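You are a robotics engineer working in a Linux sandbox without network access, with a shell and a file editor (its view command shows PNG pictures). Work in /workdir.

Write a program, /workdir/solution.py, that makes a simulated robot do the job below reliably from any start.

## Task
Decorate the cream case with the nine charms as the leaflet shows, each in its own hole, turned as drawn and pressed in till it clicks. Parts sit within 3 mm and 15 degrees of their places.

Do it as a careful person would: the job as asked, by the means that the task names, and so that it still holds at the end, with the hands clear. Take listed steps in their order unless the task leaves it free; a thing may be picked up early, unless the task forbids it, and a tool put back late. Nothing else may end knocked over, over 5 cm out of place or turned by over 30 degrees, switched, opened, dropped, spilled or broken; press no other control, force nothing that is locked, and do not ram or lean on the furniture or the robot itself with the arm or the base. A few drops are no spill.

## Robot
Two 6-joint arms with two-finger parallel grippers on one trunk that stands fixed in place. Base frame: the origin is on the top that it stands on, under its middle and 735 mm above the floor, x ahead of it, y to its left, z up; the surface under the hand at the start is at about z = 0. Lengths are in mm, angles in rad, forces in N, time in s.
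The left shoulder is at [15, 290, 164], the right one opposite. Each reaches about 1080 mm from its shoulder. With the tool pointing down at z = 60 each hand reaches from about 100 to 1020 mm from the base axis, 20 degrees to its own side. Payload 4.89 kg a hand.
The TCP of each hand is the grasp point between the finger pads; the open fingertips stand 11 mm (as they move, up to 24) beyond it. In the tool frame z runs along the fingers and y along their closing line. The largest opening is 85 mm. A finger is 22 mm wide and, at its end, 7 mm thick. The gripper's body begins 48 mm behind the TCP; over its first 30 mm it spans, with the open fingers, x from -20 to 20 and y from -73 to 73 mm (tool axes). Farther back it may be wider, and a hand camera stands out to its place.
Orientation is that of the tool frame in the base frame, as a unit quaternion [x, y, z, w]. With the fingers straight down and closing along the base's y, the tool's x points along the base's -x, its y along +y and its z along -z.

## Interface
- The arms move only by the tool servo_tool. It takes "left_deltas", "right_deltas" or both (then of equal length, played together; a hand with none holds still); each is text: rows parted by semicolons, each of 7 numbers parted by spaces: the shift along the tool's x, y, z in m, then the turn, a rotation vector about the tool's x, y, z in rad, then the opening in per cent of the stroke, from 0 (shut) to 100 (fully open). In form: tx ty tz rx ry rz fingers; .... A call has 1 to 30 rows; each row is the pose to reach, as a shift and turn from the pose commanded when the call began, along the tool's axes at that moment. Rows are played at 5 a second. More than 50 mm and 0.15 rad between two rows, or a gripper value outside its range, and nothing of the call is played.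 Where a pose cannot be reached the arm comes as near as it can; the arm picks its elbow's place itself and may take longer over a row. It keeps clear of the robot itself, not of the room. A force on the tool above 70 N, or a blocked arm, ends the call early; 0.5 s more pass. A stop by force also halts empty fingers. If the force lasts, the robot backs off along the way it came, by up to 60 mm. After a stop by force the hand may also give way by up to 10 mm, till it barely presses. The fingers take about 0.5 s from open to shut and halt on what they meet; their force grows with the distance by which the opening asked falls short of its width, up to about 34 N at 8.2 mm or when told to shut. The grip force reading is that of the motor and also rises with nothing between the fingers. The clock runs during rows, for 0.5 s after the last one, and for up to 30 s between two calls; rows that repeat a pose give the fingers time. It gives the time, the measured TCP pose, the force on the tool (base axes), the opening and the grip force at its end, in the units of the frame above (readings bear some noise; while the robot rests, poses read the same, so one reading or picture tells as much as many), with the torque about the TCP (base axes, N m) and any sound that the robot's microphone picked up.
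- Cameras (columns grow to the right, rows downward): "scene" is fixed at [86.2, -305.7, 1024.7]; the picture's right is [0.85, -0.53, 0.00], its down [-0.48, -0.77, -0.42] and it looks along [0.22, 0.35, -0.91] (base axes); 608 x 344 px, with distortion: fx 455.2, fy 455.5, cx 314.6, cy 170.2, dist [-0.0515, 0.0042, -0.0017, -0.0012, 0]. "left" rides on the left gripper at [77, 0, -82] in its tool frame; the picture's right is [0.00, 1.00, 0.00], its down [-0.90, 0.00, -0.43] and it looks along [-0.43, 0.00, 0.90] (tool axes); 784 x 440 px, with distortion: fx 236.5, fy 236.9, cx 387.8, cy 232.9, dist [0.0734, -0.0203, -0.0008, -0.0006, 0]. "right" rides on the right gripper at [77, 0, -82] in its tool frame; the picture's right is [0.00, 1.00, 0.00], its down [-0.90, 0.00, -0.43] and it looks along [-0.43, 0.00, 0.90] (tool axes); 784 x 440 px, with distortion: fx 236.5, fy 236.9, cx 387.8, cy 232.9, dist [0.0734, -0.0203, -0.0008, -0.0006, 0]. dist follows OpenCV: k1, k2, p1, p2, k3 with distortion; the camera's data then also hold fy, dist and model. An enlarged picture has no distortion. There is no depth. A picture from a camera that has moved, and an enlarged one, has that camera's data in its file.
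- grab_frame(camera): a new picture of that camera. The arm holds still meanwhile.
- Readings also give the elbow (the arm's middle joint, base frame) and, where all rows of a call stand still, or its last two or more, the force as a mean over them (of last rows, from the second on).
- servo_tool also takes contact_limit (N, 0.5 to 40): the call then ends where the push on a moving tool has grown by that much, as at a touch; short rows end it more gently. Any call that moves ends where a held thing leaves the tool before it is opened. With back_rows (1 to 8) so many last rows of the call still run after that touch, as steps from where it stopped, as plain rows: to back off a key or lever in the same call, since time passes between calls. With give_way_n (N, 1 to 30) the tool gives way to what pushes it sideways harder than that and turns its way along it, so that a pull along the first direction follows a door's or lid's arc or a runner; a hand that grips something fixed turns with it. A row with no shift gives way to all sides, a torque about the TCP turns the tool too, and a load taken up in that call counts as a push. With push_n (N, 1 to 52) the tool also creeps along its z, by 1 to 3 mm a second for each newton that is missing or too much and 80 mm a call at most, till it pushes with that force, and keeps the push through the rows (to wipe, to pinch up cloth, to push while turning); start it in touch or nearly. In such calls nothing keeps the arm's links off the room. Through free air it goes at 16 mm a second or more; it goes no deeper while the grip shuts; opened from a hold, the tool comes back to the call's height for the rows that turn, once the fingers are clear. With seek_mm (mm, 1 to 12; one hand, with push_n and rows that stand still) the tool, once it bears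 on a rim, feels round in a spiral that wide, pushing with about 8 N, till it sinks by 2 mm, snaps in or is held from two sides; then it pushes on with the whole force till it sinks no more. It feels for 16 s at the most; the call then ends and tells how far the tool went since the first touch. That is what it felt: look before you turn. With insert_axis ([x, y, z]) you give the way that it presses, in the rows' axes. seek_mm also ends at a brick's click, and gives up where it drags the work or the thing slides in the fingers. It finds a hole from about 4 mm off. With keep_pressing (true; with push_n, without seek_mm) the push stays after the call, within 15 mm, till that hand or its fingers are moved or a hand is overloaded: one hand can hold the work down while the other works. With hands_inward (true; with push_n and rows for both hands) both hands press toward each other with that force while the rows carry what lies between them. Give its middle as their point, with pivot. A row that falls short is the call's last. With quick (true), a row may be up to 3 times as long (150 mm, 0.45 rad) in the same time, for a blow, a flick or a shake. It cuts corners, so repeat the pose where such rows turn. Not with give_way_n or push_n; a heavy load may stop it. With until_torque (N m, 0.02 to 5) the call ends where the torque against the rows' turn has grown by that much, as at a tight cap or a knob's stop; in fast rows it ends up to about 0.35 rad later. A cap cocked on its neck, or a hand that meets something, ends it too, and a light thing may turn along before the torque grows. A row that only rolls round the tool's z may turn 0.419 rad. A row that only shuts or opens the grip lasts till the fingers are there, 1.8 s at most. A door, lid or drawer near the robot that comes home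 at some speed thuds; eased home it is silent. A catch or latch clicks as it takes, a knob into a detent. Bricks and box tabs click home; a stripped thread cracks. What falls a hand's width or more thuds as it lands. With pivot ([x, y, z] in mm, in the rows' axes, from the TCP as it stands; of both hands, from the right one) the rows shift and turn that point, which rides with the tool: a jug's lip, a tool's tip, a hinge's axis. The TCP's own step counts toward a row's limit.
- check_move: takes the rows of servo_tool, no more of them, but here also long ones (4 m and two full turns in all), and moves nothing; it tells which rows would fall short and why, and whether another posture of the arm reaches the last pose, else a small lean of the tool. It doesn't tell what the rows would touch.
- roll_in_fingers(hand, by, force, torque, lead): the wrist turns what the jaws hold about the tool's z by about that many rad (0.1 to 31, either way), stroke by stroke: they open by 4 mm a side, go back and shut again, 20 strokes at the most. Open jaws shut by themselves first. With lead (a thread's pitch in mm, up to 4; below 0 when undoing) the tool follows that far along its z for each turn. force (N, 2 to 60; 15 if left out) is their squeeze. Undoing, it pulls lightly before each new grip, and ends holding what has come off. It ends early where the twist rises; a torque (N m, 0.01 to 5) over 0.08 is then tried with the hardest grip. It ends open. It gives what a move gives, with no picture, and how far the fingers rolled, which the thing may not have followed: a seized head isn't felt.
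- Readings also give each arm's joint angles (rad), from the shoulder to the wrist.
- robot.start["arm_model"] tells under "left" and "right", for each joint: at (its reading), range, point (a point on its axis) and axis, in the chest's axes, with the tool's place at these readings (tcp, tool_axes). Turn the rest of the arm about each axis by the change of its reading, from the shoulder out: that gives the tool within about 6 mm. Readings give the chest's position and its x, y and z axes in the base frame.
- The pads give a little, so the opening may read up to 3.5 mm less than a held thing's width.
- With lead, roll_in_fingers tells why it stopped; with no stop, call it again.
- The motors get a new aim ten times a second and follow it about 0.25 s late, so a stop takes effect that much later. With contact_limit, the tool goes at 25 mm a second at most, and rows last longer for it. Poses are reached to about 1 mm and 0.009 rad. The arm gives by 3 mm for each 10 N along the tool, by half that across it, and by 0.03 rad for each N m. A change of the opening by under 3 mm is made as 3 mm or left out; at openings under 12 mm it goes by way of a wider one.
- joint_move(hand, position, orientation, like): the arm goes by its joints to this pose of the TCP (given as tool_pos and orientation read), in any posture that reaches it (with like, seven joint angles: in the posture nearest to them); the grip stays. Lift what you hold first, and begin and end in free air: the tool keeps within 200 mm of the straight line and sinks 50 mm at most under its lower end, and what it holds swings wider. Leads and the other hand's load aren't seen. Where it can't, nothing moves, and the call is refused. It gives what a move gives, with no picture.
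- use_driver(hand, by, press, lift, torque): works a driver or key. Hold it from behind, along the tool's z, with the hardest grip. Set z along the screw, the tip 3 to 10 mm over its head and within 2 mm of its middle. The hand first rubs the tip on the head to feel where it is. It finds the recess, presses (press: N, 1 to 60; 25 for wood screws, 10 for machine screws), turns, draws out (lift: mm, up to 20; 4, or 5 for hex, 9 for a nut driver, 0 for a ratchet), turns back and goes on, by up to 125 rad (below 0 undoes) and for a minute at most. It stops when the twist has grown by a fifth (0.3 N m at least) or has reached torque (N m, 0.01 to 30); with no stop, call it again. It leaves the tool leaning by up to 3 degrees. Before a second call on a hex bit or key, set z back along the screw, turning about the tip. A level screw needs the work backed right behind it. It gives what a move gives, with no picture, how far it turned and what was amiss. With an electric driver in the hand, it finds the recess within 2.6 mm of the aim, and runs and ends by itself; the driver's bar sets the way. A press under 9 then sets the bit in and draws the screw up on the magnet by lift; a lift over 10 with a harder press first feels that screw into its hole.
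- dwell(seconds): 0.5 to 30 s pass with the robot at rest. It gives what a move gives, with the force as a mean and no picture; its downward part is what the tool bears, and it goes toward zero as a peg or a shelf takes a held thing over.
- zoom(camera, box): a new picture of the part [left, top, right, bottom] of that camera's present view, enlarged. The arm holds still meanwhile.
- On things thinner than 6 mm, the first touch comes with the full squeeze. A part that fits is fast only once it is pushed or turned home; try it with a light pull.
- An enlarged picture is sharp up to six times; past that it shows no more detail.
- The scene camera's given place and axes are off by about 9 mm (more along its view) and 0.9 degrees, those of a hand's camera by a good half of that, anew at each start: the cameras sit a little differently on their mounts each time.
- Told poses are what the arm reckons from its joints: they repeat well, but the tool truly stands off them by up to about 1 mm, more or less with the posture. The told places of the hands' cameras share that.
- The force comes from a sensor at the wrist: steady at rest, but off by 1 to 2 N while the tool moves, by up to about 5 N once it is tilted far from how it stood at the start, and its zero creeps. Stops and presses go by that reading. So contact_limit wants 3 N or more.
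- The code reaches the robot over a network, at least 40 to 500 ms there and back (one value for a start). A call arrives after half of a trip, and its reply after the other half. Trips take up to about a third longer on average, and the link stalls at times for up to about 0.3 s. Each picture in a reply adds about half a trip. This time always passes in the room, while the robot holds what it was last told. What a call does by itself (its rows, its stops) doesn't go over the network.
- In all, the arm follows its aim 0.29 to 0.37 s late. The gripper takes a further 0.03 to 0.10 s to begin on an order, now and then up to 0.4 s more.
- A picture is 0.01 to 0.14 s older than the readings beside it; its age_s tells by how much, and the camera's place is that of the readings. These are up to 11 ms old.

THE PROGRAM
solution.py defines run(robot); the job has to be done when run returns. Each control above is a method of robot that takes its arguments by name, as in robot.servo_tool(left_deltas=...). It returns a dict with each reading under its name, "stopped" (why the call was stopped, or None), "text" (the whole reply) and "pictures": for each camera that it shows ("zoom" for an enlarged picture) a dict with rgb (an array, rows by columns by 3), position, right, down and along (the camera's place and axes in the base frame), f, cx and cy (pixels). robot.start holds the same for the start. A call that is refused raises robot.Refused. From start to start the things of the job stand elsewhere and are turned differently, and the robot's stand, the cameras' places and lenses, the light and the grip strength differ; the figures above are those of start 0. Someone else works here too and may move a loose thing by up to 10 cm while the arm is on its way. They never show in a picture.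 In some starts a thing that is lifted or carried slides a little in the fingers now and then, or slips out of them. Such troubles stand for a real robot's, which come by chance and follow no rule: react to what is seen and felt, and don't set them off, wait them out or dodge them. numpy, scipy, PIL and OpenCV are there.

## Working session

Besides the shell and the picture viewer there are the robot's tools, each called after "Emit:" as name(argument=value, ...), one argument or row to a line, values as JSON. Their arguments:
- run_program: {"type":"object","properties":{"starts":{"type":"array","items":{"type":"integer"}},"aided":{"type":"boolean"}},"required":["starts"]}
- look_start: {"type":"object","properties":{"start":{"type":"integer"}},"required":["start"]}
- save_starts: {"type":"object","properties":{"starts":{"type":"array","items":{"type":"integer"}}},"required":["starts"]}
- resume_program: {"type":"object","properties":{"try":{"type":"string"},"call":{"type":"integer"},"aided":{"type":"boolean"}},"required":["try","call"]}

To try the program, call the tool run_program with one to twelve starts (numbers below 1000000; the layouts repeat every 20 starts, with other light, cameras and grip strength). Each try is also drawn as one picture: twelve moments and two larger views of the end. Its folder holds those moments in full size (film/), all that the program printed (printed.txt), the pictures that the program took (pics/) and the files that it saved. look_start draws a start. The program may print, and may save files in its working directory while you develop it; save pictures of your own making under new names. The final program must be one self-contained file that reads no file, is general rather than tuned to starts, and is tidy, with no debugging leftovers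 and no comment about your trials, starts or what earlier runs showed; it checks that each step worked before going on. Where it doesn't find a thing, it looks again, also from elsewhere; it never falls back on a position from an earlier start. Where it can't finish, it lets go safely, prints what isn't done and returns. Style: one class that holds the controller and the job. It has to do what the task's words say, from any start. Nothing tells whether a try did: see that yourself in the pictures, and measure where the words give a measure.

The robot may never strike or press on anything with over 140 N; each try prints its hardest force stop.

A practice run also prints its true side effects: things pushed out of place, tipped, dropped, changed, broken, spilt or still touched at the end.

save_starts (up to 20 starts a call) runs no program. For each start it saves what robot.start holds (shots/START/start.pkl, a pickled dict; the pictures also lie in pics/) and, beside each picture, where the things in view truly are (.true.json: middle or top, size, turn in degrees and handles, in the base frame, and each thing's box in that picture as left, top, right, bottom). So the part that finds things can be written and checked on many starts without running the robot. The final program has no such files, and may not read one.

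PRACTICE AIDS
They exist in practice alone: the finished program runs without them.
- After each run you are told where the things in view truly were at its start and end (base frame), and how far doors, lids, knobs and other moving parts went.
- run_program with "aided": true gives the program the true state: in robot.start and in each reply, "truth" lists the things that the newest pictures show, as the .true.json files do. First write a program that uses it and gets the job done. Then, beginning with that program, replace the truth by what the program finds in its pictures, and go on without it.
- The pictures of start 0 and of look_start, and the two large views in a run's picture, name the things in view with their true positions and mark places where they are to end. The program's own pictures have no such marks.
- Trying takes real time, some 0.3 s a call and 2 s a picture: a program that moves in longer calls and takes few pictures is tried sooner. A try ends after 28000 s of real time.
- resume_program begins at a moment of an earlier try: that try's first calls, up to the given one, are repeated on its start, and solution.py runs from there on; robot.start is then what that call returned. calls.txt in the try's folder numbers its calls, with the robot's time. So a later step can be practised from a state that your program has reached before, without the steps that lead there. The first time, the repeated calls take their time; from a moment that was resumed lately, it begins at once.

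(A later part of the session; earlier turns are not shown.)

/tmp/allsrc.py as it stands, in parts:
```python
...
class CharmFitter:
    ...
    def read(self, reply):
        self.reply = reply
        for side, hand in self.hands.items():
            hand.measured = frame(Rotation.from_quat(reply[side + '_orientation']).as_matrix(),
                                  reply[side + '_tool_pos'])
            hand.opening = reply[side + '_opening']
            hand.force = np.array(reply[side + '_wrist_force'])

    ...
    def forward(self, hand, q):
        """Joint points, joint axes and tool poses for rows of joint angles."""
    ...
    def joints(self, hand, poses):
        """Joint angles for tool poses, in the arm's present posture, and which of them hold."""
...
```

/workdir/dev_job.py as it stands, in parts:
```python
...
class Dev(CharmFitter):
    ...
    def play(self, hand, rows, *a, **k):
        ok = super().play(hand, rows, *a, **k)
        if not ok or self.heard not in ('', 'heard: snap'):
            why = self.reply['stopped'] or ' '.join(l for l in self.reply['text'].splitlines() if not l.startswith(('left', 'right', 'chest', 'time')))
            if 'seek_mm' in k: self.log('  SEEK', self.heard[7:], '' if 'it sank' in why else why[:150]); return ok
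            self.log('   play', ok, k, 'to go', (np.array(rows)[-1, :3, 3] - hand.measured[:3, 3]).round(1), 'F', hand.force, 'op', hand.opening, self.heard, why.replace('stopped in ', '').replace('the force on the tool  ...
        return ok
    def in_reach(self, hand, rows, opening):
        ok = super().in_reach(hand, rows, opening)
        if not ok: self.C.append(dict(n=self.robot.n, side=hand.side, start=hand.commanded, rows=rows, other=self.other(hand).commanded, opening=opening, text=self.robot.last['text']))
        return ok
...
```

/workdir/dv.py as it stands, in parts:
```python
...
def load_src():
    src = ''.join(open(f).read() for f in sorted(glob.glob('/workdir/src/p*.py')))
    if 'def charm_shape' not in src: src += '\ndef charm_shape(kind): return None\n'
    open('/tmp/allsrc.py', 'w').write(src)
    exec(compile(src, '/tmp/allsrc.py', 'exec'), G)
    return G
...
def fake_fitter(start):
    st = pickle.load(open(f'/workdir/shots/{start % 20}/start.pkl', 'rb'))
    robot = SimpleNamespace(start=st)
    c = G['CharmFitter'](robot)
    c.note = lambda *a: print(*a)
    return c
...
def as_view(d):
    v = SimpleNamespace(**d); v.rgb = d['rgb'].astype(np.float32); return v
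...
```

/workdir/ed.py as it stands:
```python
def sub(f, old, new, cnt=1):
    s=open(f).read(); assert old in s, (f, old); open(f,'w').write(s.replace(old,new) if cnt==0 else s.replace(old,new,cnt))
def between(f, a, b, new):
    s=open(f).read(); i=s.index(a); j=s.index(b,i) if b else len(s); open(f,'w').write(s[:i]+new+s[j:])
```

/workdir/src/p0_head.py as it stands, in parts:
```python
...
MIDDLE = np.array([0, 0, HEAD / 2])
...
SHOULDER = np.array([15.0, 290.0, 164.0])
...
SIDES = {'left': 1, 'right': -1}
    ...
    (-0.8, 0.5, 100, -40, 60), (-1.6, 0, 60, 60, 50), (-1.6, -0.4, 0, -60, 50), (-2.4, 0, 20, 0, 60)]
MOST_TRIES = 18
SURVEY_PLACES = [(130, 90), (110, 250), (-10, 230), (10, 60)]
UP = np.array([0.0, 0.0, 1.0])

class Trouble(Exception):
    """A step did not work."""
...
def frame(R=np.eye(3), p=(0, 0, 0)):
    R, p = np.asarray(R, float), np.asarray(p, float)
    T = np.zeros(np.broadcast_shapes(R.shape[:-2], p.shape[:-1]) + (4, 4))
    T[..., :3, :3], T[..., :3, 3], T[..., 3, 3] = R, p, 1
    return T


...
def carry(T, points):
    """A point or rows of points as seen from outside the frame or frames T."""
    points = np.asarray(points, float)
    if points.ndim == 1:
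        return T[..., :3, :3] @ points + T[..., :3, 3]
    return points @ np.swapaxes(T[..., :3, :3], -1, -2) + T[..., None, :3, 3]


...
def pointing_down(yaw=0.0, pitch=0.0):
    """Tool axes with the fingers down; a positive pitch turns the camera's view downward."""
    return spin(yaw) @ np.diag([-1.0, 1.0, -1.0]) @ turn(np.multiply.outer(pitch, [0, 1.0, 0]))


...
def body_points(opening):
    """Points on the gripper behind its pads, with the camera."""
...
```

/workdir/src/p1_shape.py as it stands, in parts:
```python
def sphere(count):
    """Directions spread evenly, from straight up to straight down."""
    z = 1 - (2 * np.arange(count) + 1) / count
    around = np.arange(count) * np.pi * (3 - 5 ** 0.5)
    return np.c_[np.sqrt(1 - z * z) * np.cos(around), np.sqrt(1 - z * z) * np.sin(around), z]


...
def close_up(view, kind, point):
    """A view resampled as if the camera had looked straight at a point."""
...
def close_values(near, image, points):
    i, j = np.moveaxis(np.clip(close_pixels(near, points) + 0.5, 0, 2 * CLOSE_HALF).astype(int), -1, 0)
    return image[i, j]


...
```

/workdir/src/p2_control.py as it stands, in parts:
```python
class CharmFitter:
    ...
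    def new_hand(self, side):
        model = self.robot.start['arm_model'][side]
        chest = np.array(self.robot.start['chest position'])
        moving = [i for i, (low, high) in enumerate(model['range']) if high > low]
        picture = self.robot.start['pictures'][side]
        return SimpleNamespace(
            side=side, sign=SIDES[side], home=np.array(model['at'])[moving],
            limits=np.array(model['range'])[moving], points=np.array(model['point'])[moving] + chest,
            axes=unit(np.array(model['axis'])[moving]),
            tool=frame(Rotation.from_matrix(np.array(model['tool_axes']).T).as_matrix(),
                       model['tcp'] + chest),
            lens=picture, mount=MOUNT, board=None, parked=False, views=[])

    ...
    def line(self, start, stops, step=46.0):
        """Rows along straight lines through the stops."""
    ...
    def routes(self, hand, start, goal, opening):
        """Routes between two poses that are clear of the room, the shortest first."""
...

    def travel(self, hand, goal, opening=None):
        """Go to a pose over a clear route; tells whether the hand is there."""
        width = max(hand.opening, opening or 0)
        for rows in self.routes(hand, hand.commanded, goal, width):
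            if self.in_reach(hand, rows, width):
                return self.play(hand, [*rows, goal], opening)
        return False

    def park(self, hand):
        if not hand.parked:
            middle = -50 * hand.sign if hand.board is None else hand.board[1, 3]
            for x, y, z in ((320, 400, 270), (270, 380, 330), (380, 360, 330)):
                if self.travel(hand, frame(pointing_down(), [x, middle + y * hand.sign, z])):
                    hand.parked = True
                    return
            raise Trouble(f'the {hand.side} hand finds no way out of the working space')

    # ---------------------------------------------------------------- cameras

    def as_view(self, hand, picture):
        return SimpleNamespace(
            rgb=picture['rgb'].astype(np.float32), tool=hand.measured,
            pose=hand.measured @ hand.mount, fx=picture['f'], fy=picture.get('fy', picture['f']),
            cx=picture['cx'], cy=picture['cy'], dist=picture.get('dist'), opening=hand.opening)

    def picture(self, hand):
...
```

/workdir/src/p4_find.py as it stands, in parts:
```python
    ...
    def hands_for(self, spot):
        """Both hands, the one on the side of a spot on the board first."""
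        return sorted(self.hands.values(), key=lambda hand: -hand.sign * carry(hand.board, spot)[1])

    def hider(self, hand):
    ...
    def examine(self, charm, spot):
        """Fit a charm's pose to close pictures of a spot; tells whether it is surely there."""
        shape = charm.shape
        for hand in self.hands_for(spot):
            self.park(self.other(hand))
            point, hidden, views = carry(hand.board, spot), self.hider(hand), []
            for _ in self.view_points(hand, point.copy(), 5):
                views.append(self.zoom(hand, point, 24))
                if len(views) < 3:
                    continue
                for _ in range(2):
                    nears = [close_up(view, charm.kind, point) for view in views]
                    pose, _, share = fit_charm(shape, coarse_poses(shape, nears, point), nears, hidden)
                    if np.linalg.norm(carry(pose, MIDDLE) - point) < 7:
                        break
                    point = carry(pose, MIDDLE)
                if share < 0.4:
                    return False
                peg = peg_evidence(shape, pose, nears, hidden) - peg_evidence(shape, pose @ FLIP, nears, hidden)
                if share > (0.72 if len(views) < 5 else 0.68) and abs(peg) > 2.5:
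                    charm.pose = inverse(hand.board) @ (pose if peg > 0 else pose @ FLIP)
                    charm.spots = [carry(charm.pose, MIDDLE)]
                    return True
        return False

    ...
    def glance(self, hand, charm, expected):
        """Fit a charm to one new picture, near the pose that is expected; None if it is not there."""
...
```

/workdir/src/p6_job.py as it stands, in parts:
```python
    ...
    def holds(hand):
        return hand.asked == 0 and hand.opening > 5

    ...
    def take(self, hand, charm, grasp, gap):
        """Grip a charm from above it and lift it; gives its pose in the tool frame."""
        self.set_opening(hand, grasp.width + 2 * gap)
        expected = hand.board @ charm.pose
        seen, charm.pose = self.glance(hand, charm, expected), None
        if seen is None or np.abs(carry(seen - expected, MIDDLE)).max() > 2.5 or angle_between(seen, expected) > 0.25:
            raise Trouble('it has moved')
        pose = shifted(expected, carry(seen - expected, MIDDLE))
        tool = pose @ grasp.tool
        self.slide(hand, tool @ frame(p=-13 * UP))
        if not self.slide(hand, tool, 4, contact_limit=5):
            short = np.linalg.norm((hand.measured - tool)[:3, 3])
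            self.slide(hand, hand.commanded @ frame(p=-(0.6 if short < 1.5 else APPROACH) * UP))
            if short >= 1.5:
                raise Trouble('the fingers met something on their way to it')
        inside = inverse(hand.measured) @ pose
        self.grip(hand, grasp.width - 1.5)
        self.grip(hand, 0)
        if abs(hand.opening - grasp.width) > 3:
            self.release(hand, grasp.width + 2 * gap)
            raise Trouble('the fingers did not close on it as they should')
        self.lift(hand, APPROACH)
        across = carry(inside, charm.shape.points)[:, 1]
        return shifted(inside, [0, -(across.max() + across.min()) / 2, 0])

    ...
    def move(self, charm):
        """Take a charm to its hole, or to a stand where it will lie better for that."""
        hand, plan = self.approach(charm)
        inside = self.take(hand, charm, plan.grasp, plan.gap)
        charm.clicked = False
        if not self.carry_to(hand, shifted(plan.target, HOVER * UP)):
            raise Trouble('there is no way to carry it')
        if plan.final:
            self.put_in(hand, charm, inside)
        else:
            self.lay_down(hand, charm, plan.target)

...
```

```bash
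cd /workdir && python lg.py runs/023_* | cut -c1-300 | awk '!/^==/{c++} /^==/{c=0} c<12 || /END|Stopp/'; blk(){ awk -v a=$2 -v b=$3 '{n=substr($1,2)+0; if(n>=a&&n<=b) print}' runs/$1/log.txt | cut -c1-220; echo; }; grep -n -A28 "ATTEMPT diamond 0" runs/023_start11/log.txt | cut -c1-220
```

```text
== runs/023_start10
179 star 2: t28 r HOLE w18.3 g3.8 l28 s0 r4.1 SLID(0.3,27) => True
213 heart 0: t30 r HOLE w17.0 g3.8 l30 s0 r4.3 [230 False {} to go [0.2 0.1 0.1] F [ 0.1 -1.1 0.6] op 17.2 row 2 (right hand): the held thing left the tool] => True
304 raindrop 1: t37 r HOLE w15.4 g0.5 l37 s0 r1.7 => True
366 hexagon 0: t3 l HOLE w15.3 g5.0 l3 s0 r5.4 SEEK snap => True
All nine charms are pressed in.
END done 9 tries 12 cpu 49
== runs/023_start11
180 heart 0: t29 r HOLE w17.3 g1.0 l29 s0 r1.9 => True
213 diamond 0: t0 l HOLE w12.0 g5.0 l0 s0 r5.9 [238 False {} to go [-1. 0.2 -0.5] F [-0.2 -0.2 0.5] op 0.0 row 13 (left hand): the held thing left the tool] => False it slipped out of the fingers
238 diamond 1: [257 False {} to go [2.6 1.6 1.3] F [-0.2 0.2 0.2] op 25.6] NOTFOUND S CALLS 190 => False the right hand finds no way out of the working space
428 diamond 2: => False the right hand finds no way out of the working space
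449 diamond 3: => False the right hand finds no way out of the working space
470 diamond 4: => False the right hand finds no way out of the working space
491 diamond 5: => False the right hand finds no way out of the working space
512 raindrop 0: CALLS 133 => False the right hand finds no way out of the working space
645 raindrop 1: CALLS 133 => False the right hand finds no way out of the working space
778 raindrop 2: CALLS 133 => False the right hand finds no way out of the working space
911 raindrop 3: CALLS 133 => False the right hand finds no way out of the working space
Stopped: the diamond charm cannot be put in: the right hand finds no way out of the working space.
Stopped: the right hand finds no way out of the working space.
END done 3 tries 58 cpu 71
== runs/023_start13
160 heart 0: t30 r HOLE w16.8 g0.1 l26 s20 r0.9 => True
225 raindrop 0: t90 r st50 w18.6 g3.4 l10 s90 r2.1 => False the fingers did not close on it as they should
All nine charms are pressed in.
END done 9 tries 13 cpu 50
== runs/023_start14
288 clover 0: t1 l HOLE w15.6 g4.1 l9 s10 r5.4 SEEK => True
All nine charms are pressed in.
END done 9 tries 11 cpu 45
== runs/023_start8
204 heart 0: t29 r HOLE w17.3 g1.0 l29 s0 r1.2 => True
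268 raindrop 0: t0 r HOLE w18.6 g3.9 l0 s0 r4.9 SEEK snap => True
300 clover 0: t2 l HOLE w15.6 g5.0 l2 s0 r5.6 SEEK snap => True
390 sun 0: t1 l HOLE w17.4 g4.8 l1 s0 r5.9 GNONE => False it has moved
405 sun 1: NOTFOUND S S t0 l HOLE w17.4 g4.8 l0 s0 r6.3 => True
475 arrow 0: t2 r HOLE w17.8 g1.4 l29 s30 r4.7 => True
All nine charms are pressed in.
END done 9 tries 11 cpu 52
== runs/023_start9
163 heart 0: t31 r HOLE w17.9 g1.8 l21 s10 r2.3 => True
231 raindrop 0: t1 r HOLE w14.5 g1.6 l21 s20 r3.7 => True
319 clover 2: t30 l HOLE w15.6 g1.6 l1 s30 r7.1 => True
384 sun 0: t1 l HOLE w17.4 g4.0 l10 s10 r5.6 SEEK snap => True
415 arrow 0: t35 r HOLE w15.9 g1.9 l35 s0 r2.3 => True
All nine charms are pressed in.
END done 9 tries 11 cpu 45
41:[213 216s] ATTEMPT diamond 0
42-[225 229s]  examine diamond [-126.  114.   13.] True tilt 0 err [-0.   0.  -0.9] tilt 0.4 yaw -0.2
43-[229 237s]  approach left HOLE gap 2.4 w 12.0 grip 5.0 lean 0 slant 0 room 5.9
44-[231 238s]   glance free shift [-0.1 -0.2 -0.1] turn 0.8 err [ 0.2 -0.  -0.8] tilt 0.8 yaw 0.2
45-[236 244s]   took 12.4
46-[238 247s]    play False {} to go [-1.   0.2 -0.5] F [-0.2 -0.2  0.5] op 0.0  row 13 (left hand): the held thing left the tool
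47-[238 247s] RESULT diamond False it slipped out of the fingers
48-[238 247s] ATTEMPT diamond 1
49-[257 272s]    play False {} to go [2.6 1.6 1.3] F [-0.2  0.2  0.2] op 25.6  
50-[375 286s]  examine diamond [-124.  115.   13.] False
51-[407 286s]  survey right 0
52-[428 286s] RESULT diamond False the right hand finds no way out of the working space
53-[428 286s] ATTEMPT diamond 2
54-[449 286s] RESULT diamond False the right hand finds no way out of the working space
55-[449 286s] ATTEMPT diamond 3
56-[470 286s] RESULT diamond False the right hand finds no way out of the working space
57-[470 286s] ATTEMPT diamond 4
58-[491 286s] RESULT diamond False the right hand finds no way out of the working space
59-[491 286s] ATTEMPT diamond 5
60-[512 286s] RESULT diamond False the right hand finds no way out of the working space
61-[512 286s] ATTEMPT raindrop 0
62-[645 286s] RESULT raindrop False the right hand finds no way out of the working space
63-[645 286s] ATTEMPT raindrop 1
64-[778 286s] RESULT raindrop False the right hand finds no way out of the working space
65-[778 286s] ATTEMPT raindrop 2
66-[911 286s] RESULT raindrop False the right hand finds no way out of the working space
67-[911 286s] ATTEMPT raindrop 3
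68-[1044 286s] RESULT raindrop False the right hand finds no way out of the working space
69-[1044 286s] ATTEMPT raindrop 4
```

```bash
cd /workdir && export OMP_NUM_THREADS=1 OPENBLAS_NUM_THREADS=1 && sed -n 236,275p runs/023_start11/calls.txt | cut -c1-110; cat > t36.py <<'E'
from dv import *
globals().update(load_src())
np.set_printoptions(suppress=True,precision=2,linewidth=170)
C=pickle.load(open(sys.argv[1]+'/checks.pkl','rb')); c=fake_fitter(11); last=None
for e in C:
    if int(sys.argv[2])<=e['n']<=int(sys.argv[3]):
        h=c.hands[e['side']]
        print(e['n'],e['side'],'start',e['start'][:3,3].round(),'q',c.joints(h,e['start'][None])[0][0],'goal',e['rows'][-1][:3,3].round(),len(e['rows']),'other',e['other'][:3,3].round(),e['text'][:260])
E
python t36.py runs/023_start11 239 262; python t36.py runs/023_start11 408 410
```

```text
236 244.0 s servo_tool
237 244.1 s check_move
238 247.4 s servo_tool
239 247.5 s check_move
240 249.6 s servo_tool
241 249.6 s zoom
242 249.7 s check_move
243 251.7 s servo_tool
244 251.8 s zoom
245 251.9 s check_move
246 253.9 s servo_tool
247 253.9 s zoom
248 256.2 s check_move
249 258.3 s servo_tool
250 258.3 s zoom
251 259.9 s check_move
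252 261.9 s servo_tool
253 262.0 s zoom
254 265.6 s check_move
255 268.2 s servo_tool
256 268.3 s check_move
257 272.1 s servo_tool
258 272.2 s check_move
259 272.2 s check_move
260 272.3 s check_move
261 272.4 s check_move
262 272.4 s check_move
263 272.5 s check_move
264 272.5 s check_move
265 272.6 s check_move
266 272.6 s check_move
267 274.3 s servo_tool
268 274.3 s zoom
269 274.4 s check_move
270 274.4 s check_move
271 274.5 s check_move
272 274.6 s check_move
273 274.6 s check_move
274 274.7 s check_move
275 274.7 s check_move
258 right start [160. 148.  74.] q [ 1.16  0.37  1.87  2.24  1.56 -0.42] goal [156. 206.  76.] 4 other [320. 405. 270.] right hand would fall short: row 2, 3, 4 (row 2: the arm would meet the other arm; short by 21.0 mm and 0.0 rad; no clear posture reaches the last pose from here; it does with the tool turned by [0.367, 0.367, 0.0] rad about the base axes)
259 right start [160. 148.  74.] q [ 1.16  0.37  1.87  2.24  1.56 -0.42] goal [156. 206.  76.] 7 other [320. 405. 270.] right hand would fall short: row 5, 6, 7 (row 5: the arm would meet the other arm; short by 10.0 mm and 0.0 rad; no clear posture reaches the last pose from here; it does with the tool turned by [0.367, 0.367, 0.0] rad about the base axes)
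260 right start [160. 148.  74.] q [ 1.16  0.37  1.87  2.24  1.56 -0.42] goal [156. 206.  76.] 8 other [320. 405. 270.] right hand would fall short: row 6, 7, 8 (row 6: the arm would meet the other arm; short by 5.0 mm and 0.0 rad; no clear posture reaches the last pose from here; it does with the tool turned by [0.367, 0.367, 0.0] rad about the base axes)
261 right start [160. 148.  74.] q [ 1.16  0.37  1.87  2.24  1.56 -0.42] goal [156. 206.  76.] 8 other [320. 405. 270.] right hand would fall short: row 6, 7, 8 (row 6: the arm would meet the other arm; short by 5.0 mm and 0.0 rad; no clear posture reaches the last pose from here; it does with the tool turned by [0.367, 0.367, 0.0] rad about the base axes)
262 right start [160. 148.  74.] q [ 1.16  0.37  1.87  2.24  1.56 -0.42] goal [156. 206.  76.] 16 other [320. 405. 270.] right hand would fall short: row 15, 16 (row 15: the arm would meet the other arm; short by 43.0 mm and 0.0 rad; no clear posture reaches the last pose from here; it does with the tool turned by [0.367, 0.367, 0.0] rad about the base axes)
408 right start [184. 172.  76.] q [1.14 0.42 1.78 2.21 1.57 0.09] goal [ 320. -395.  270.] 15 other [320. 405. 270.] right hand would fall short: row 1 (row 1: the arm would meet the other arm; short by 4.0 mm and 0.0 rad; another posture of the arm reaches the last pose)
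409 right start [184. 172.  76.] q [1.14 0.42 1.78 2.21 1.57 0.09] goal [ 320. -395.  270.] 17 other [320. 405. 270.] right hand would fall short: row 1 (row 1: the arm would meet the other arm; short by 4.0 mm and 0.0 rad; another posture of the arm reaches the last pose)
410 right start [184. 172.  76.] q [1.14 0.42 1.78 2.21 1.57 0.09] goal [ 320. -395.  270.] 16 other [320. 405. 270.] right hand would fall short: row 1 (row 1: the arm would meet the other arm; short by 4.0 mm and 0.0 rad; another posture of the arm reaches the last pose)
```

```bash
cd /workdir && export OMP_NUM_THREADS=1 OPENBLAS_NUM_THREADS=1 && ls runs/023_start11/pics | wc -l; ls runs/023_start11/pics | grep png | tail -12; cat > t37.py <<'E'
from dv import *
globals().update(load_src())
import re
np.set_printoptions(suppress=True,precision=0,linewidth=190)
X=pickle.load(open('/tmp/X.pkl','rb')); c=fake_fitter(11)
for e in pickle.load(open('runs/023_start11/checks.pkl','rb'))[:150:6]:
    m=re.search(r'\(row (\d+): ([^;]*); short by ([\d.]+)',e['text'])
    if m and len(e['rows'])<=30:
        h=c.hands[e['side']]; T=e['rows'][int(m.group(1))-1]; q=c.joints(h,T[None])[0]; X.append((e['side'],m.group(2),q[0],c.forward(h,q)[0][0],T,float(m.group(3))))
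def seg(p,a,b):
    t=np.clip((p-a)@(b-a)/((b-a)@(b-a)),0,1); return np.linalg.norm(p-a-t[:,None]*(b-a),axis=1)
h=c.hands['left']; q=c.joints(h,frame(pointing_down(),[320,405,270])[None])[0]; PP=c.forward(h,q)[0][0]; print(PP)
F=[]
for side,why,q,P,T,short in X:
    s=SIDES[side]; m=np.array([1,-s,1]); wrist=P[5]-100*T[:3,2]
    links=np.array([(P[2]+3*P[3])/4,P[3],(P[3]+P[4])/2,P[4],wrist,P[5]]); g=carry(T,body_points(24))
    F.append([seg(links,PP[1]*m,PP[2]*m).min(), seg(g,PP[1]*m,PP[2]*m).min(), seg(links,PP[4]*m,PP[5]*m).min(), np.linalg.norm((links-SHOULDER*m)[:,:2],axis=1).min()])
F=np.array(F); ok=np.array([x[1]=='ok' for x in X])
for j in range(4): print(j,np.sort(F[ok,j])[:24])
for x,f in zip(X,F):
    if 'other' in x[1]: print(x[0][0],x[5],f,x[4][:3,3])
E
python t37.py
```

```text
132
252_zoom.png
255_zoom.png
262_zoom.png
273_zoom.png
276_zoom.png
279_zoom.png
282_zoom.png
285_zoom.png
301_zoom.png
312_zoom.png
316_zoom.png
321_zoom.png
[[  60.  420.  164.]
 [ 124.  298.  164.]
 [-174.  289.  494.]
 [ 172.  471.  512.]
 [ 231.  359.  512.]
 [ 320.  405.  412.]]
0 [108. 121. 132. 133. 137. 138. 141. 142. 143. 147. 148. 150. 150. 151. 152. 159. 160. 164. 169. 171. 172. 172. 178. 181.]
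1 [ 86.  93.  99. 106. 106. 110. 112. 113. 116. 119. 122. 125. 125. 126. 126. 127. 127. 128. 130. 130. 131. 134. 134. 134.]
2 [223. 232. 233. 238. 239. 240. 241. 250. 250. 252. 254. 255. 258. 259. 260. 262. 262. 267. 268. 271. 272. 273. 273. 276.]
3 [142. 147. 149. 149. 150. 153. 157. 181. 181. 182. 190. 196. 197. 199. 199. 207. 208. 210. 210. 213. 216. 218. 220. 222.]
l 7.0 [161. 189. 413. 166.] [191.   3.  33.]
l 13.0 [129. 143. 377. 128.] [ 96. -61.  29.]
l 13.0 [176. 133. 224. 243.] [240. -82.  87.]
l 29.0 [116. 117. 373. 130.] [ 274. -104.   78.]
r 5.0 [121. 143. 350. 123.] [171.  34. 104.]
r 4.0 [153.  90. 311. 151.] [87. 80. 83.]
r 7.0 [104. 127. 294. 159.] [271.  77.  82.]
r 10.0 [100. 119. 290. 158.] [296. 107.  80.]
r 42.0 [122. 172. 384. 159.] [276.  31.  49.]
r 13.0 [126. 111. 387. 119.] [191. 108.  82.]
r 29.0 [138. 164. 380. 162.] [246.  36.  41.]
r 21.0 [138.  65. 268. 182.] [158. 177.  85.]
r 16.0 [176.  82. 179. 164.] [156. 206. 213.]
r 15.0 [141.  67. 211. 222.] [228. 227.  85.]
r 4.0 [153.  74. 264. 206.] [184. 172.  85.]
r 41.0 [168.  75. 243. 206.] [184. 172. 121.]
r 4.0 [153.  74. 264. 206.] [184. 172.  85.]
r 4.0 [153.  74. 264. 206.] [184. 172.  85.]
r 4.0 [153.  74. 264. 206.] [184. 172.  85.]
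r 41.0 [168.  75. 243. 206.] [184. 172. 121.]
r 4.0 [153.  74. 264. 206.] [184. 172.  85.]
r 4.0 [153.  74. 264. 206.] [184. 172.  85.]
r 4.0 [153.  74. 264. 206.] [184. 172.  85.]
r 41.0 [168.  75. 243. 206.] [184. 172. 121.]
r 4.0 [153.  74. 264. 206.] [184. 172.  85.]
r 4.0 [153.  74. 264. 206.] [184. 172.  85.]
r 4.0 [153.  74. 264. 206.] [184. 172.  85.]
r 41.0 [168.  75. 243. 206.] [184. 172. 121.]
r 4.0 [153.  74. 264. 206.] [184. 172.  85.]
r 4.0 [153.  74. 264. 206.] [184. 172.  85.]
r 4.0 [153.  74. 264. 206.] [184. 172.  85.]
r 41.0 [168.  75. 243. 206.] [184. 172. 121.]
r 4.0 [153.  74. 264. 206.] [184. 172.  85.]
r 4.0 [153.  74. 264. 206.] [184. 172.  85.]
r 4.0 [153.  74. 264. 206.] [184. 172.  85.]
r 41.0 [168.  75. 243. 206.] [184. 172. 121.]
```

```bash
cd /workdir && python - <<'E'
import cv2,numpy as np,glob
fs=sorted(glob.glob('runs/023_start11/pics/*_zoom.png'))
L=open('runs/023_start11/calls.txt').read().splitlines()
print([f[-12:-9] for f in fs[-20:]])
ims=[cv2.resize(cv2.imread(f),(392,220)) for f in fs[-16:-4]]
cv2.imwrite('v/a.png',np.vstack([np.hstack(ims[i:i+4]) for i in range(0,12,4)]))
E
```

```text
['206', '212', '215', '218', '225', '234', '242', '249', '252', '255', '262', '273', '276', '279', '282', '285', '301', '312', '316', '321']
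```

View /workdir/v/a.png

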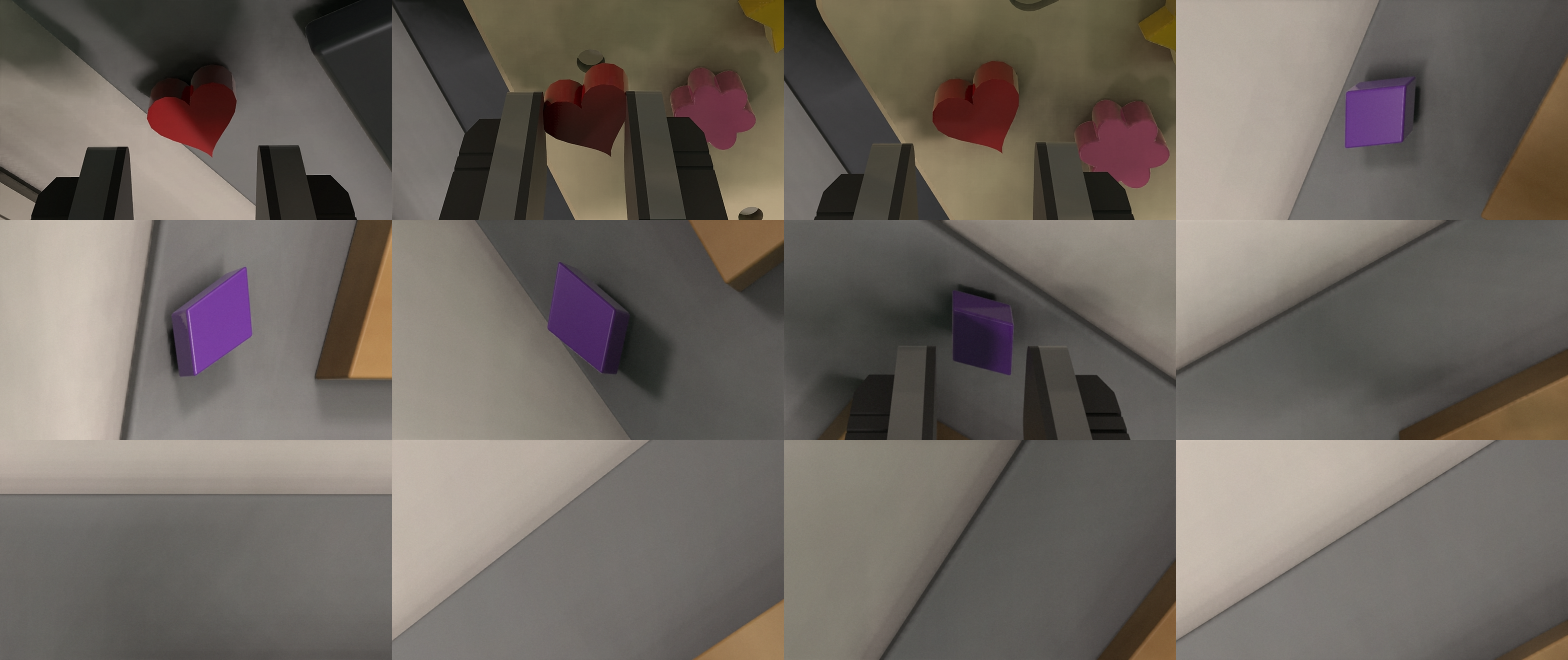

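```bash
cd /workdir && export OMP_NUM_THREADS=1 OPENBLAS_NUM_THREADS=1 && cat mkset.py | head -30; cat > t38.py <<'E'
from dv import *
globals().update(load_src())
from collections import defaultdict
np.set_printoptions(suppress=True,precision=2,linewidth=190)
D=pickle.load(open('set.pkl','rb')); R=pickle.load(open('fits.pkl','rb')); out=defaultdict(list); bg=defaultdict(list)
def colour(near,pose,off=0): return np.median(close_values(near,near.likeness,carry(pose,MIDDLE)+off+3*sphere(30)))
for e,r in zip(D,R):
    if r['share']>0.7:
        ns=[close_up(as_view(v) if isinstance(v,dict) else v,e['kind'],carry(r['pose'],MIDDLE)) for v in e['views']]
        out[e['kind']].append(np.median([colour(n,r['pose']) for n in ns])); bg[e['kind']].append(np.median([colour(n,r['pose'],np.array([13,13,0])) for n in ns]))
for k in out: print(k,np.sort(out[k])[:4],np.sort(bg[k])[-4:])
out=defaultdict(list)
for f in sorted(glob.glob('runs/02[23]*')):
    for g in pickle.load(open(f+'/glances.pkl','rb')):
        if g['pose'] is not None: out[g['kind']].append(colour(close_up(as_view(g['view']),g['kind'],carry(g['pose'],MIDDLE)),g['pose']))
for k in out: print(k,np.sort(out[k])[:6])
E
time python t38.py
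```

```text
from dv import *
import dv
src = ''.join(open(f).read() for f in sorted(glob.glob('/workdir/src/p*.py'))).replace("x[9:] / 0.1]","x[9:] / 0.00005]")
exec(src, G); globals().update(G)
D=[]; CAL={}
for n,r in enumerate(FULL):
    S,T,H,lf=pickle.load(open('runs/'+r+'/shots.pkl','rb')); c=fake_fitter(n)
    for side in ('left','right'):
        V=[as_view(d) for d in S if d['tag']=='cal' and d['side']==side]
        for v in V: v.pose=v.tool@MOUNT
        H[side]=c.fit_mount(V,frame(p=H[side][1][:3,3]*[1,1,0]))
    CAL[n]=H
    for name,t in T.items():
        if not name.endswith(' charm'): continue
        V=[d for d in S if d['tag']==name]
        if not V: continue
        out=[]
        for d in V:
            d=dict(d); d['pose']=d['tool']@H[d['side']][0]; v=SimpleNamespace(**d); p=project(v,np.array(t['centre'],float))
            x0=int(np.clip(p[0]-260,0,d['rgb'].shape[1]-520)); d['rgb']=d['rgb'][:,x0:x0+520].copy(); d['cx']-=x0; out.append(d)
        D.append(dict(start=n,kind=name.split()[1],side=V[0]['side'],board=H[V[0]['side']][1],views=out,truth=t))
pickle.dump(D,open('set.pkl','wb')); pickle.dump(CAL,open('cal.pkl','wb')); print(len(D))
heart [0.52 0.53 0.56 0.7 ] [0.04 0.06 0.06 0.07]
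star [0.44 0.55 0.59 0.67] [0.03 0.03 0.04 0.11]
flower [0.66 0.71 0.71 0.74] [0.01 0.01 0.01 0.04]
clover [0.17 0.46 0.5  0.51] [-0.02 -0.01 -0.01 -0.01]
raindrop [0.48 0.56 0.63 0.67] [0.02 0.03 0.05 0.08]
diamond [0.51 0.6  0.61 0.66] [-0.02 -0.01 -0.01 -0.  ]
arrow [0.53 0.63 0.67 0.71] [0.15 0.18 0.31 0.36]
sun [0.43 0.48 0.5  0.52] [0.03 0.03 0.06 0.37]
hexagon [0.32 0.65 0.67 0.72] [0.   0.01 0.02 0.04]
flower [0.12 0.15 0.17 0.19 0.22 0.42]
star [0.01 0.05 0.19 0.23 0.3  0.31]
heart [0.09 0.12 0.2  0.23 0.25 0.26]
diamond [-0.    0.02  0.06  0.06  0.11  0.12]
raindrop [0.13 0.14 0.15 0.18 0.19 0.19]
clover [0.11 0.11 0.14 0.19 0.21 0.24]
hexagon [0.02 0.12 0.17 0.17 0.24 0.28]
sun [0.06 0.06 0.07 0.12 0.2  0.28]
arrow [-0.3 -0.3 -0.3 -0.3 -0.3 -0.3]
real	0m33.126s
user	0m33.009s
sys	0m1.116s
```

```bash
cd /workdir && export OMP_NUM_THREADS=1 OPENBLAS_NUM_THREADS=1 && cat > /tmp/e4.py <<'E'
from ed import *
f='src/p2_control.py'
sub(f, "board=None, parked=False, views=[])", "board=None, parked=False, legs=[], views=[])")
between(f, "    def travel(self", "    # ---------------------------------------------------------------- cameras", '''    def travel(self, hand, goal, opening=None):
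        """Go to a pose over a clear route; tells whether the hand is there."""
        start, width = hand.commanded, max(hand.opening, opening or 0)
        for rows in self.routes(hand, start, goal, width):
            if self.in_reach(hand, rows, width):
                arrived = self.play(hand, [*rows, goal], opening)
                reached = np.linalg.norm((rows - hand.measured)[:, :3, 3], axis=1).argmin()
                hand.legs.append([start, *rows[:reached + 1]])
                return arrived
        return False

    def park(self, hand):
        """Take a hand out of the other's way; where it finds no route, it first goes back as it came."""
        middle = -50 * hand.sign if hand.board is None else hand.board[1, 3]
        places = [frame(pointing_down(), [x, middle + y * hand.sign, z]) for x, y, z in PARKING_PLACES]
        legs = hand.legs[-8:]
        while not hand.parked and not any(self.travel(hand, place) for place in places):
            if not legs:
                raise Trouble(f'the {hand.side} hand finds no way out of the working space')
            self.play(hand, self.line(hand.commanded, legs.pop()[::-1]))
        hand.parked, hand.legs = True, []

''')
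sub('src/p0_head.py', "MOST_TRIES = 18\n", "MOST_TRIES = 18\nPARKING_PLACES = [(320, 400, 270), (270, 380, 330), (380, 360, 330)]\n")
f='src/p4_find.py'
sub(f, '''        """Both hands, the one on the side of a spot on the board first."""
        return sorted(self.hands.values(), key=lambda hand: -hand.sign * carry(hand.board, spot)[1])
''', '''        """The hand on the side of a spot on the board, then the other if it has room to work there."""
        near, far = sorted(self.hands.values(), key=lambda hand: -hand.sign * carry(hand.board, spot)[1])
        x, y, _ = carry(far.board, spot)
        return [near, far] if np.hypot(x - 120, abs(y) - 300) > 230 else [near]
''')
sub(f, '''                if share < 0.4:
                    return False
''', '''                core = carry(pose, MIDDLE) + 3 * sphere(30)
                if share < 0.4 or max(np.median(close_values(near, near.likeness, core)) for near in nears) < 0.13:
                    return False
''')
f='src/p6_job.py'
sub(f, '''        charm.clicked = False
        if not self.carry_to''', '''        charm.clicked = False
        if self.holds(hand):
            charm.spots = []
        if not self.carry_to''')
sub(f, '''        seen, charm.pose = self.glance(hand, charm, expected), None
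''', '''        seen, charm.pose = self.glance(hand, charm, expected), None
''')
E
PYTHONPATH=. python /tmp/e4.py && ./mk.sh dev_job.py && python -c "import ast;ast.parse(open('solution.py').read())"
```

```text
(no output)
```

Emit:
run_program(
  starts=[11,15,16,17,18,19],
  aided=true,
)

```text
start 11: the program ran to its end; ended at 1291 s after 1174 calls; force stops 0; side effects: none; picture: runs/024_start11/film.png
truly, at the start (base frame, mm): red heart charm middle [462.0, -51.0, 12.0], turned 172.0 degrees; yellow star charm middle [391.0, 277.0, 6.0], turned 29.0 degrees; pink flower charm middle [234.0, -121.0, 14.0], turned -147.0 degrees; green clover charm middle [462.0, 253.0, 12.0], turned -108.0 degrees; blue raindrop charm middle [372.0, -250.0, 12.0], turned 74.0 degrees; purple diamond charm middle [216.0, 120.0, 12.0], turned -17.0 degrees; black arrow charm middle [339.0, -282.0, 6.0], turned 85.0 degrees; orange sun charm middle [279.0, 227.0, 12.0], turned 37.0 degrees; teal hexagon charm middle [236.0, 197.0, 12.0], turned 123.0 degrees; charm case leaflet middle [620.0, 123.0, 133.0], turned -93.0 degrees; charm stand middle [345.0, -153.0, 12.0], turned -90.0 degrees; cream charm case middle [340.0, 5.0, 25.0], turned -90.0 degrees; steel case form middle [340.0, 5.0, 17.0], turned -90.0 degrees; charm case board middle [340.0, 5.0, 3.0], turned -90.0 degrees; charm stand middle [345.0, 162.0, 12.0], turned -90.0 degrees
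truly, at the end (base frame, mm): red heart charm middle [272.0, 170.0, 34.0], turned 48.0 degrees; yellow star charm middle [308.0, 193.0, 34.0], turned 104.0 degrees; pink flower charm middle [301.0, 165.0, 34.0], turned 155.0 degrees; green clover charm middle [462.0, 253.0, 12.0], turned -108.0 degrees; blue raindrop charm middle [372.0, -250.0, 12.0], turned 74.0 degrees; purple diamond charm middle [216.0, 120.0, 12.0], turned -17.0 degrees; black arrow charm middle [339.0, -282.0, 6.0], turned 85.0 degrees; orange sun charm middle [279.0, 227.0, 12.0], turned 37.0 degrees; teal hexagon charm middle [236.0, 197.0, 12.0], turned 123.0 degrees; cream charm case middle [308.0, 153.0, 25.0], turned 32.0 degrees; charm stand middle [345.0, 162.0, 12.0], turned -90.0 degrees; charm stand middle [345.0, -153.0, 12.0], turned -90.0 degrees; charm case leaflet middle [620.0, 123.0, 133.0], turned -93.0 degrees

start 15: the program ran to its end; ended at 634 s after 475 calls; force stops 0; side effects: none; picture: runs/024_start15/film.png
truly, at the start (base frame, mm): red heart charm middle [424.0, -214.0, 11.0], turned -20.0 degrees; yellow star charm middle [208.0, 147.0, 12.0], turned -38.0 degrees; pink flower charm middle [212.0, -153.0, 12.0], turned -72.0 degrees; green clover charm middle [226.0, 205.0, 12.0], turned 142.0 degrees; blue raindrop charm middle [337.0, -233.0, 12.0], turned -177.0 degrees; purple diamond charm middle [372.0, 245.0, 12.0], turned -15.0 degrees; black arrow charm middle [426.0, -91.0, 14.0], turned 0.0 degrees; orange sun charm middle [220.0, 27.0, 12.0], turned 59.0 degrees; teal hexagon charm middle [291.0, 237.0, 12.0], turned 73.0 degrees; charm case leaflet middle [612.0, -71.0, 133.0], turned -87.0 degrees; cream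 charm case middle [340.0, 5.0, 25.0], turned -90.0 degrees; charm stand middle [345.0, -153.0, 12.0], turned -90.0 degrees; steel case form middle [340.0, 5.0, 17.0], turned -90.0 degrees; charm stand middle [345.0, 163.0, 12.0], turned -90.0 degrees; charm case board middle [340.0, 5.0, 3.0], turned -90.0 degrees
truly, at the end (base frame, mm): red heart charm middle [373.0, 27.0, 34.0], turned -90.0 degrees; yellow star charm middle [374.0, -18.0, 34.0], turned -162.0 degrees; pink flower charm middle [354.0, 5.0, 34.0], turned -151.0 degrees; green clover charm middle [335.0, 27.0, 34.0], turned 90.0 degrees; blue raindrop charm middle [336.0, -17.0, 34.0], turned -90.0 degrees; purple diamond charm middle [316.0, 5.0, 34.0], turned 88.0 degrees; black arrow charm middle [298.0, 27.0, 34.0], turned -90.0 degrees; orange sun charm middle [297.0, -17.0, 34.0], turned 149.0 degrees; teal hexagon charm middle [280.0, 5.0, 34.0], turned 152.0 degrees; charm stand middle [345.0, 163.0, 12.0], turned -90.0 degrees; charm stand middle [345.0, -152.0, 12.0], turned -90.0 degrees

start 16: the program ran to its end; ended at 711 s after 566 calls; force stops 0; side effects: none; picture: runs/024_start16/film.png
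truly, at the start (base frame, mm): red heart charm middle [284.0, -322.0, 6.0], turned -168.0 degrees; yellow star charm middle [289.0, 173.0, 13.0], turned -174.0 degrees; pink flower charm middle [113.0, -239.0, 12.0], turned 62.0 degrees; green clover charm middle [178.0, 247.0, 6.0], turned -133.0 degrees; blue raindrop charm middle [369.0, -257.0, 12.0], turned -86.0 degrees; purple diamond charm middle [124.0, 108.0, 12.0], turned 10.0 degrees; black arrow charm middle [234.0, -293.0, 12.0], turned -166.0 degrees; orange sun charm middle [157.0, 53.0, 14.0], turned 167.0 degrees; teal hexagon charm middle [119.0, -1.0, 12.0], turned 15.0 degrees; charm case leaflet middle [533.0, -4.0, 133.0], turned -98.0 degrees; cream charm case middle [240.0, -45.0, 25.0], turned -90.0 degrees; steel case form middle [240.0, -45.0, 17.0], turned -90.0 degrees; charm stand middle [245.0, -202.0, 12.0], turned -90.0 degrees; charm case board middle [240.0, -45.0, 3.0], turned -90.0 degrees
truly, at the end (base frame, mm): red heart charm middle [273.0, -23.0, 34.0], turned -90.0 degrees; yellow star charm middle [273.0, -67.0, 34.0], turned -162.0 degrees; pink flower charm middle [254.0, -45.0, 34.0], turned 90.0 degrees; green clover charm middle [235.0, -23.0, 34.0], turned -90.0 degrees; blue raindrop charm middle [236.0, -67.0, 34.0], turned -94.0 degrees; purple diamond charm middle [216.0, -44.0, 34.0], turned -93.0 degrees; black arrow charm middle [198.0, -22.0, 34.0], turned -90.0 degrees; orange sun charm middle [197.0, -66.0, 34.0], turned -1.0 degrees; teal hexagon charm middle [180.0, -44.0, 34.0], turned -90.0 degrees; charm stand middle [245.0, 113.0, 12.0], turned -90.0 degrees; charm stand middle [245.0, -202.0, 12.0], turned -90.0 degrees

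start 17: the program ran to its end; ended at 639 s after 439 calls; force stops 0; side effects: none; picture: runs/024_start17/film.png
truly, at the start (base frame, mm): red heart charm middle [356.0, -227.0, 14.0], turned -126.0 degrees; yellow star charm middle [94.0, -38.0, 6.0], turned 123.0 degrees; pink flower charm middle [109.0, -1.0, 12.0], turned -60.0 degrees; green clover charm middle [157.0, 203.0, 12.0], turned 30.0 degrees; blue raindrop charm middle [241.0, -130.0, 12.0], turned -90.0 degrees; orange sun charm middle [245.0, 194.0, 12.0], turned 40.0 degrees; teal hexagon charm middle [303.0, 182.0, 12.0], turned 20.0 degrees; charm case leaflet middle [526.0, 56.0, 133.0], turned -91.0 degrees
truly, at the end (base frame, mm): red heart charm middle [274.0, -23.0, 34.0], turned -89.0 degrees; yellow star charm middle [274.0, -66.0, 34.0], turned -16.0 degrees; pink flower charm middle [255.0, -45.0, 34.0], turned 149.0 degrees; green clover charm middle [236.0, -23.0, 34.0], turned 5.0 degrees; blue raindrop charm middle [237.0, -67.0, 34.0], turned -89.0 degrees; purple diamond charm middle [217.0, -45.0, 34.0], turned 91.0 degrees; black arrow charm middle [198.0, -23.0, 34.0], turned -90.0 degrees; orange sun charm middle [198.0, -67.0, 34.0], turned -120.0 degrees; teal hexagon charm middle [181.0, -45.0, 34.0], turned 150.0 degrees; charm stand middle [245.0, -202.0, 12.0], turned -90.0 degrees; charm stand middle [245.0, 113.0, 12.0], turned -90.0 degrees; charm case leaflet middle [526.0, 56.0, 133.0], turned -91.0 degrees

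start 18: the program ran to its end; ended at 699 s after 457 calls; force stops 0; side effects: none; picture: runs/024_start18/film.png
truly, at the start (base frame, mm): red heart charm middle [303.0, -290.0, 12.0], turned -26.0 degrees; yellow star charm middle [110.0, -4.0, 12.0], turned -141.0 degrees; pink flower charm middle [122.0, -178.0, 12.0], turned -5.0 degrees; green clover charm middle [106.0, -91.0, 12.0], turned -5.0 degrees; blue raindrop charm middle [307.0, -135.0, 12.0], turned 31.0 degrees; purple diamond charm middle [325.0, 80.0, 20.0], turned -30.0 degrees; black arrow charm middle [241.0, -295.0, 12.0], turned 45.0 degrees; orange sun charm middle [350.0, 213.0, 12.0], turned -164.0 degrees; teal hexagon charm middle [252.0, 212.0, 12.0], turned -94.0 degrees; charm case leaflet middle [529.0, 48.0, 133.0], turned -87.0 degrees; cream charm case middle [240.0, -45.0, 25.0], turned -90.0 degrees; steel case form middle [240.0, -45.0, 17.0], turned -90.0 degrees; charm case board middle [240.0, -45.0, 3.0], turned -90.0 degrees; charm stand middle [245.0, -202.0, 12.0], turned -90.0 degrees; charm stand middle [245.0, 113.0, 12.0], turned -90.0 degrees
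truly, at the end (base frame, mm): red heart charm middle [274.0, -23.0, 34.0], turned -90.0 degrees; yellow star charm middle [273.0, -66.0, 34.0], turned 55.0 degrees; pink flower charm middle [255.0, -45.0, 34.0], turned -31.0 degrees; green clover charm middle [236.0, -23.0, 34.0], turned 2.0 degrees; blue raindrop charm middle [237.0, -67.0, 34.0], turned -91.0 degrees; purple diamond charm middle [217.0, -45.0, 34.0], turned 93.0 degrees; black arrow charm middle [198.0, -23.0, 34.0], turned -89.0 degrees; orange sun charm middle [198.0, -67.0, 34.0], turned -89.0 degrees; teal hexagon charm middle [181.0, -45.0, 34.0], turned 90.0 degrees; charm stand middle [245.0, 113.0, 12.0], turned -90.0 degrees; charm stand middle [245.0, -202.0, 12.0], turned -90.0 degrees; charm case leaflet middle [529.0, 48.0, 133.0], turned -87.0 degrees

start 19: the program ran to its end; ended at 592 s after 428 calls; force stops 0; side effects: none; picture: runs/024_start19/film.png
truly, at the start (base frame, mm): red heart charm middle [352.0, -278.0, 6.0], turned -61.0 degrees; yellow star charm middle [218.0, 3.0, 12.0], turned -59.0 degrees; pink flower charm middle [234.0, -149.0, 14.0], turned 85.0 degrees; green clover charm middle [238.0, 161.0, 14.0], turned -106.0 degrees; blue raindrop charm middle [345.0, -236.0, 12.0], turned 13.0 degrees; purple diamond charm middle [300.0, 239.0, 12.0], turned 119.0 degrees; black arrow charm middle [302.0, -230.0, 12.0], turned 140.0 degrees; orange sun charm middle [218.0, 218.0, 12.0], turned -156.0 degrees; teal hexagon charm middle [371.0, 230.0, 12.0], turned 0.0 degrees; charm case leaflet middle [613.0, -82.0, 133.0], turned -87.0 degrees; cream charm case middle [340.0, 5.0, 25.0], turned -90.0 degrees; steel case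 form middle [340.0, 5.0, 17.0], turned -90.0 degrees; charm case board middle [340.0, 5.0, 3.0], turned -90.0 degrees; charm stand middle [345.0, 163.0, 12.0], turned -90.0 degrees; charm stand middle [345.0, -152.0, 12.0], turned -90.0 degrees
truly, at the end (base frame, mm): red heart charm middle [374.0, 27.0, 34.0], turned -89.0 degrees; yellow star charm middle [373.0, -18.0, 34.0], turned 125.0 degrees; pink flower charm middle [355.0, 5.0, 34.0], turned -32.0 degrees; green clover charm middle [336.0, 27.0, 34.0], turned -91.0 degrees; blue raindrop charm middle [337.0, -17.0, 34.0], turned -90.0 degrees; purple diamond charm middle [317.0, 5.0, 34.0], turned 90.0 degrees; black arrow charm middle [298.0, 27.0, 34.0], turned -90.0 degrees; orange sun charm middle [298.0, -17.0, 34.0], turned 0.0 degrees; teal hexagon charm middle [281.0, 5.0, 34.0], turned -30.0 degrees; charm stand middle [345.0, -152.0, 12.0], turned -90.0 degrees; charm stand middle [345.0, 163.0, 12.0], turned -90.0 degrees
```

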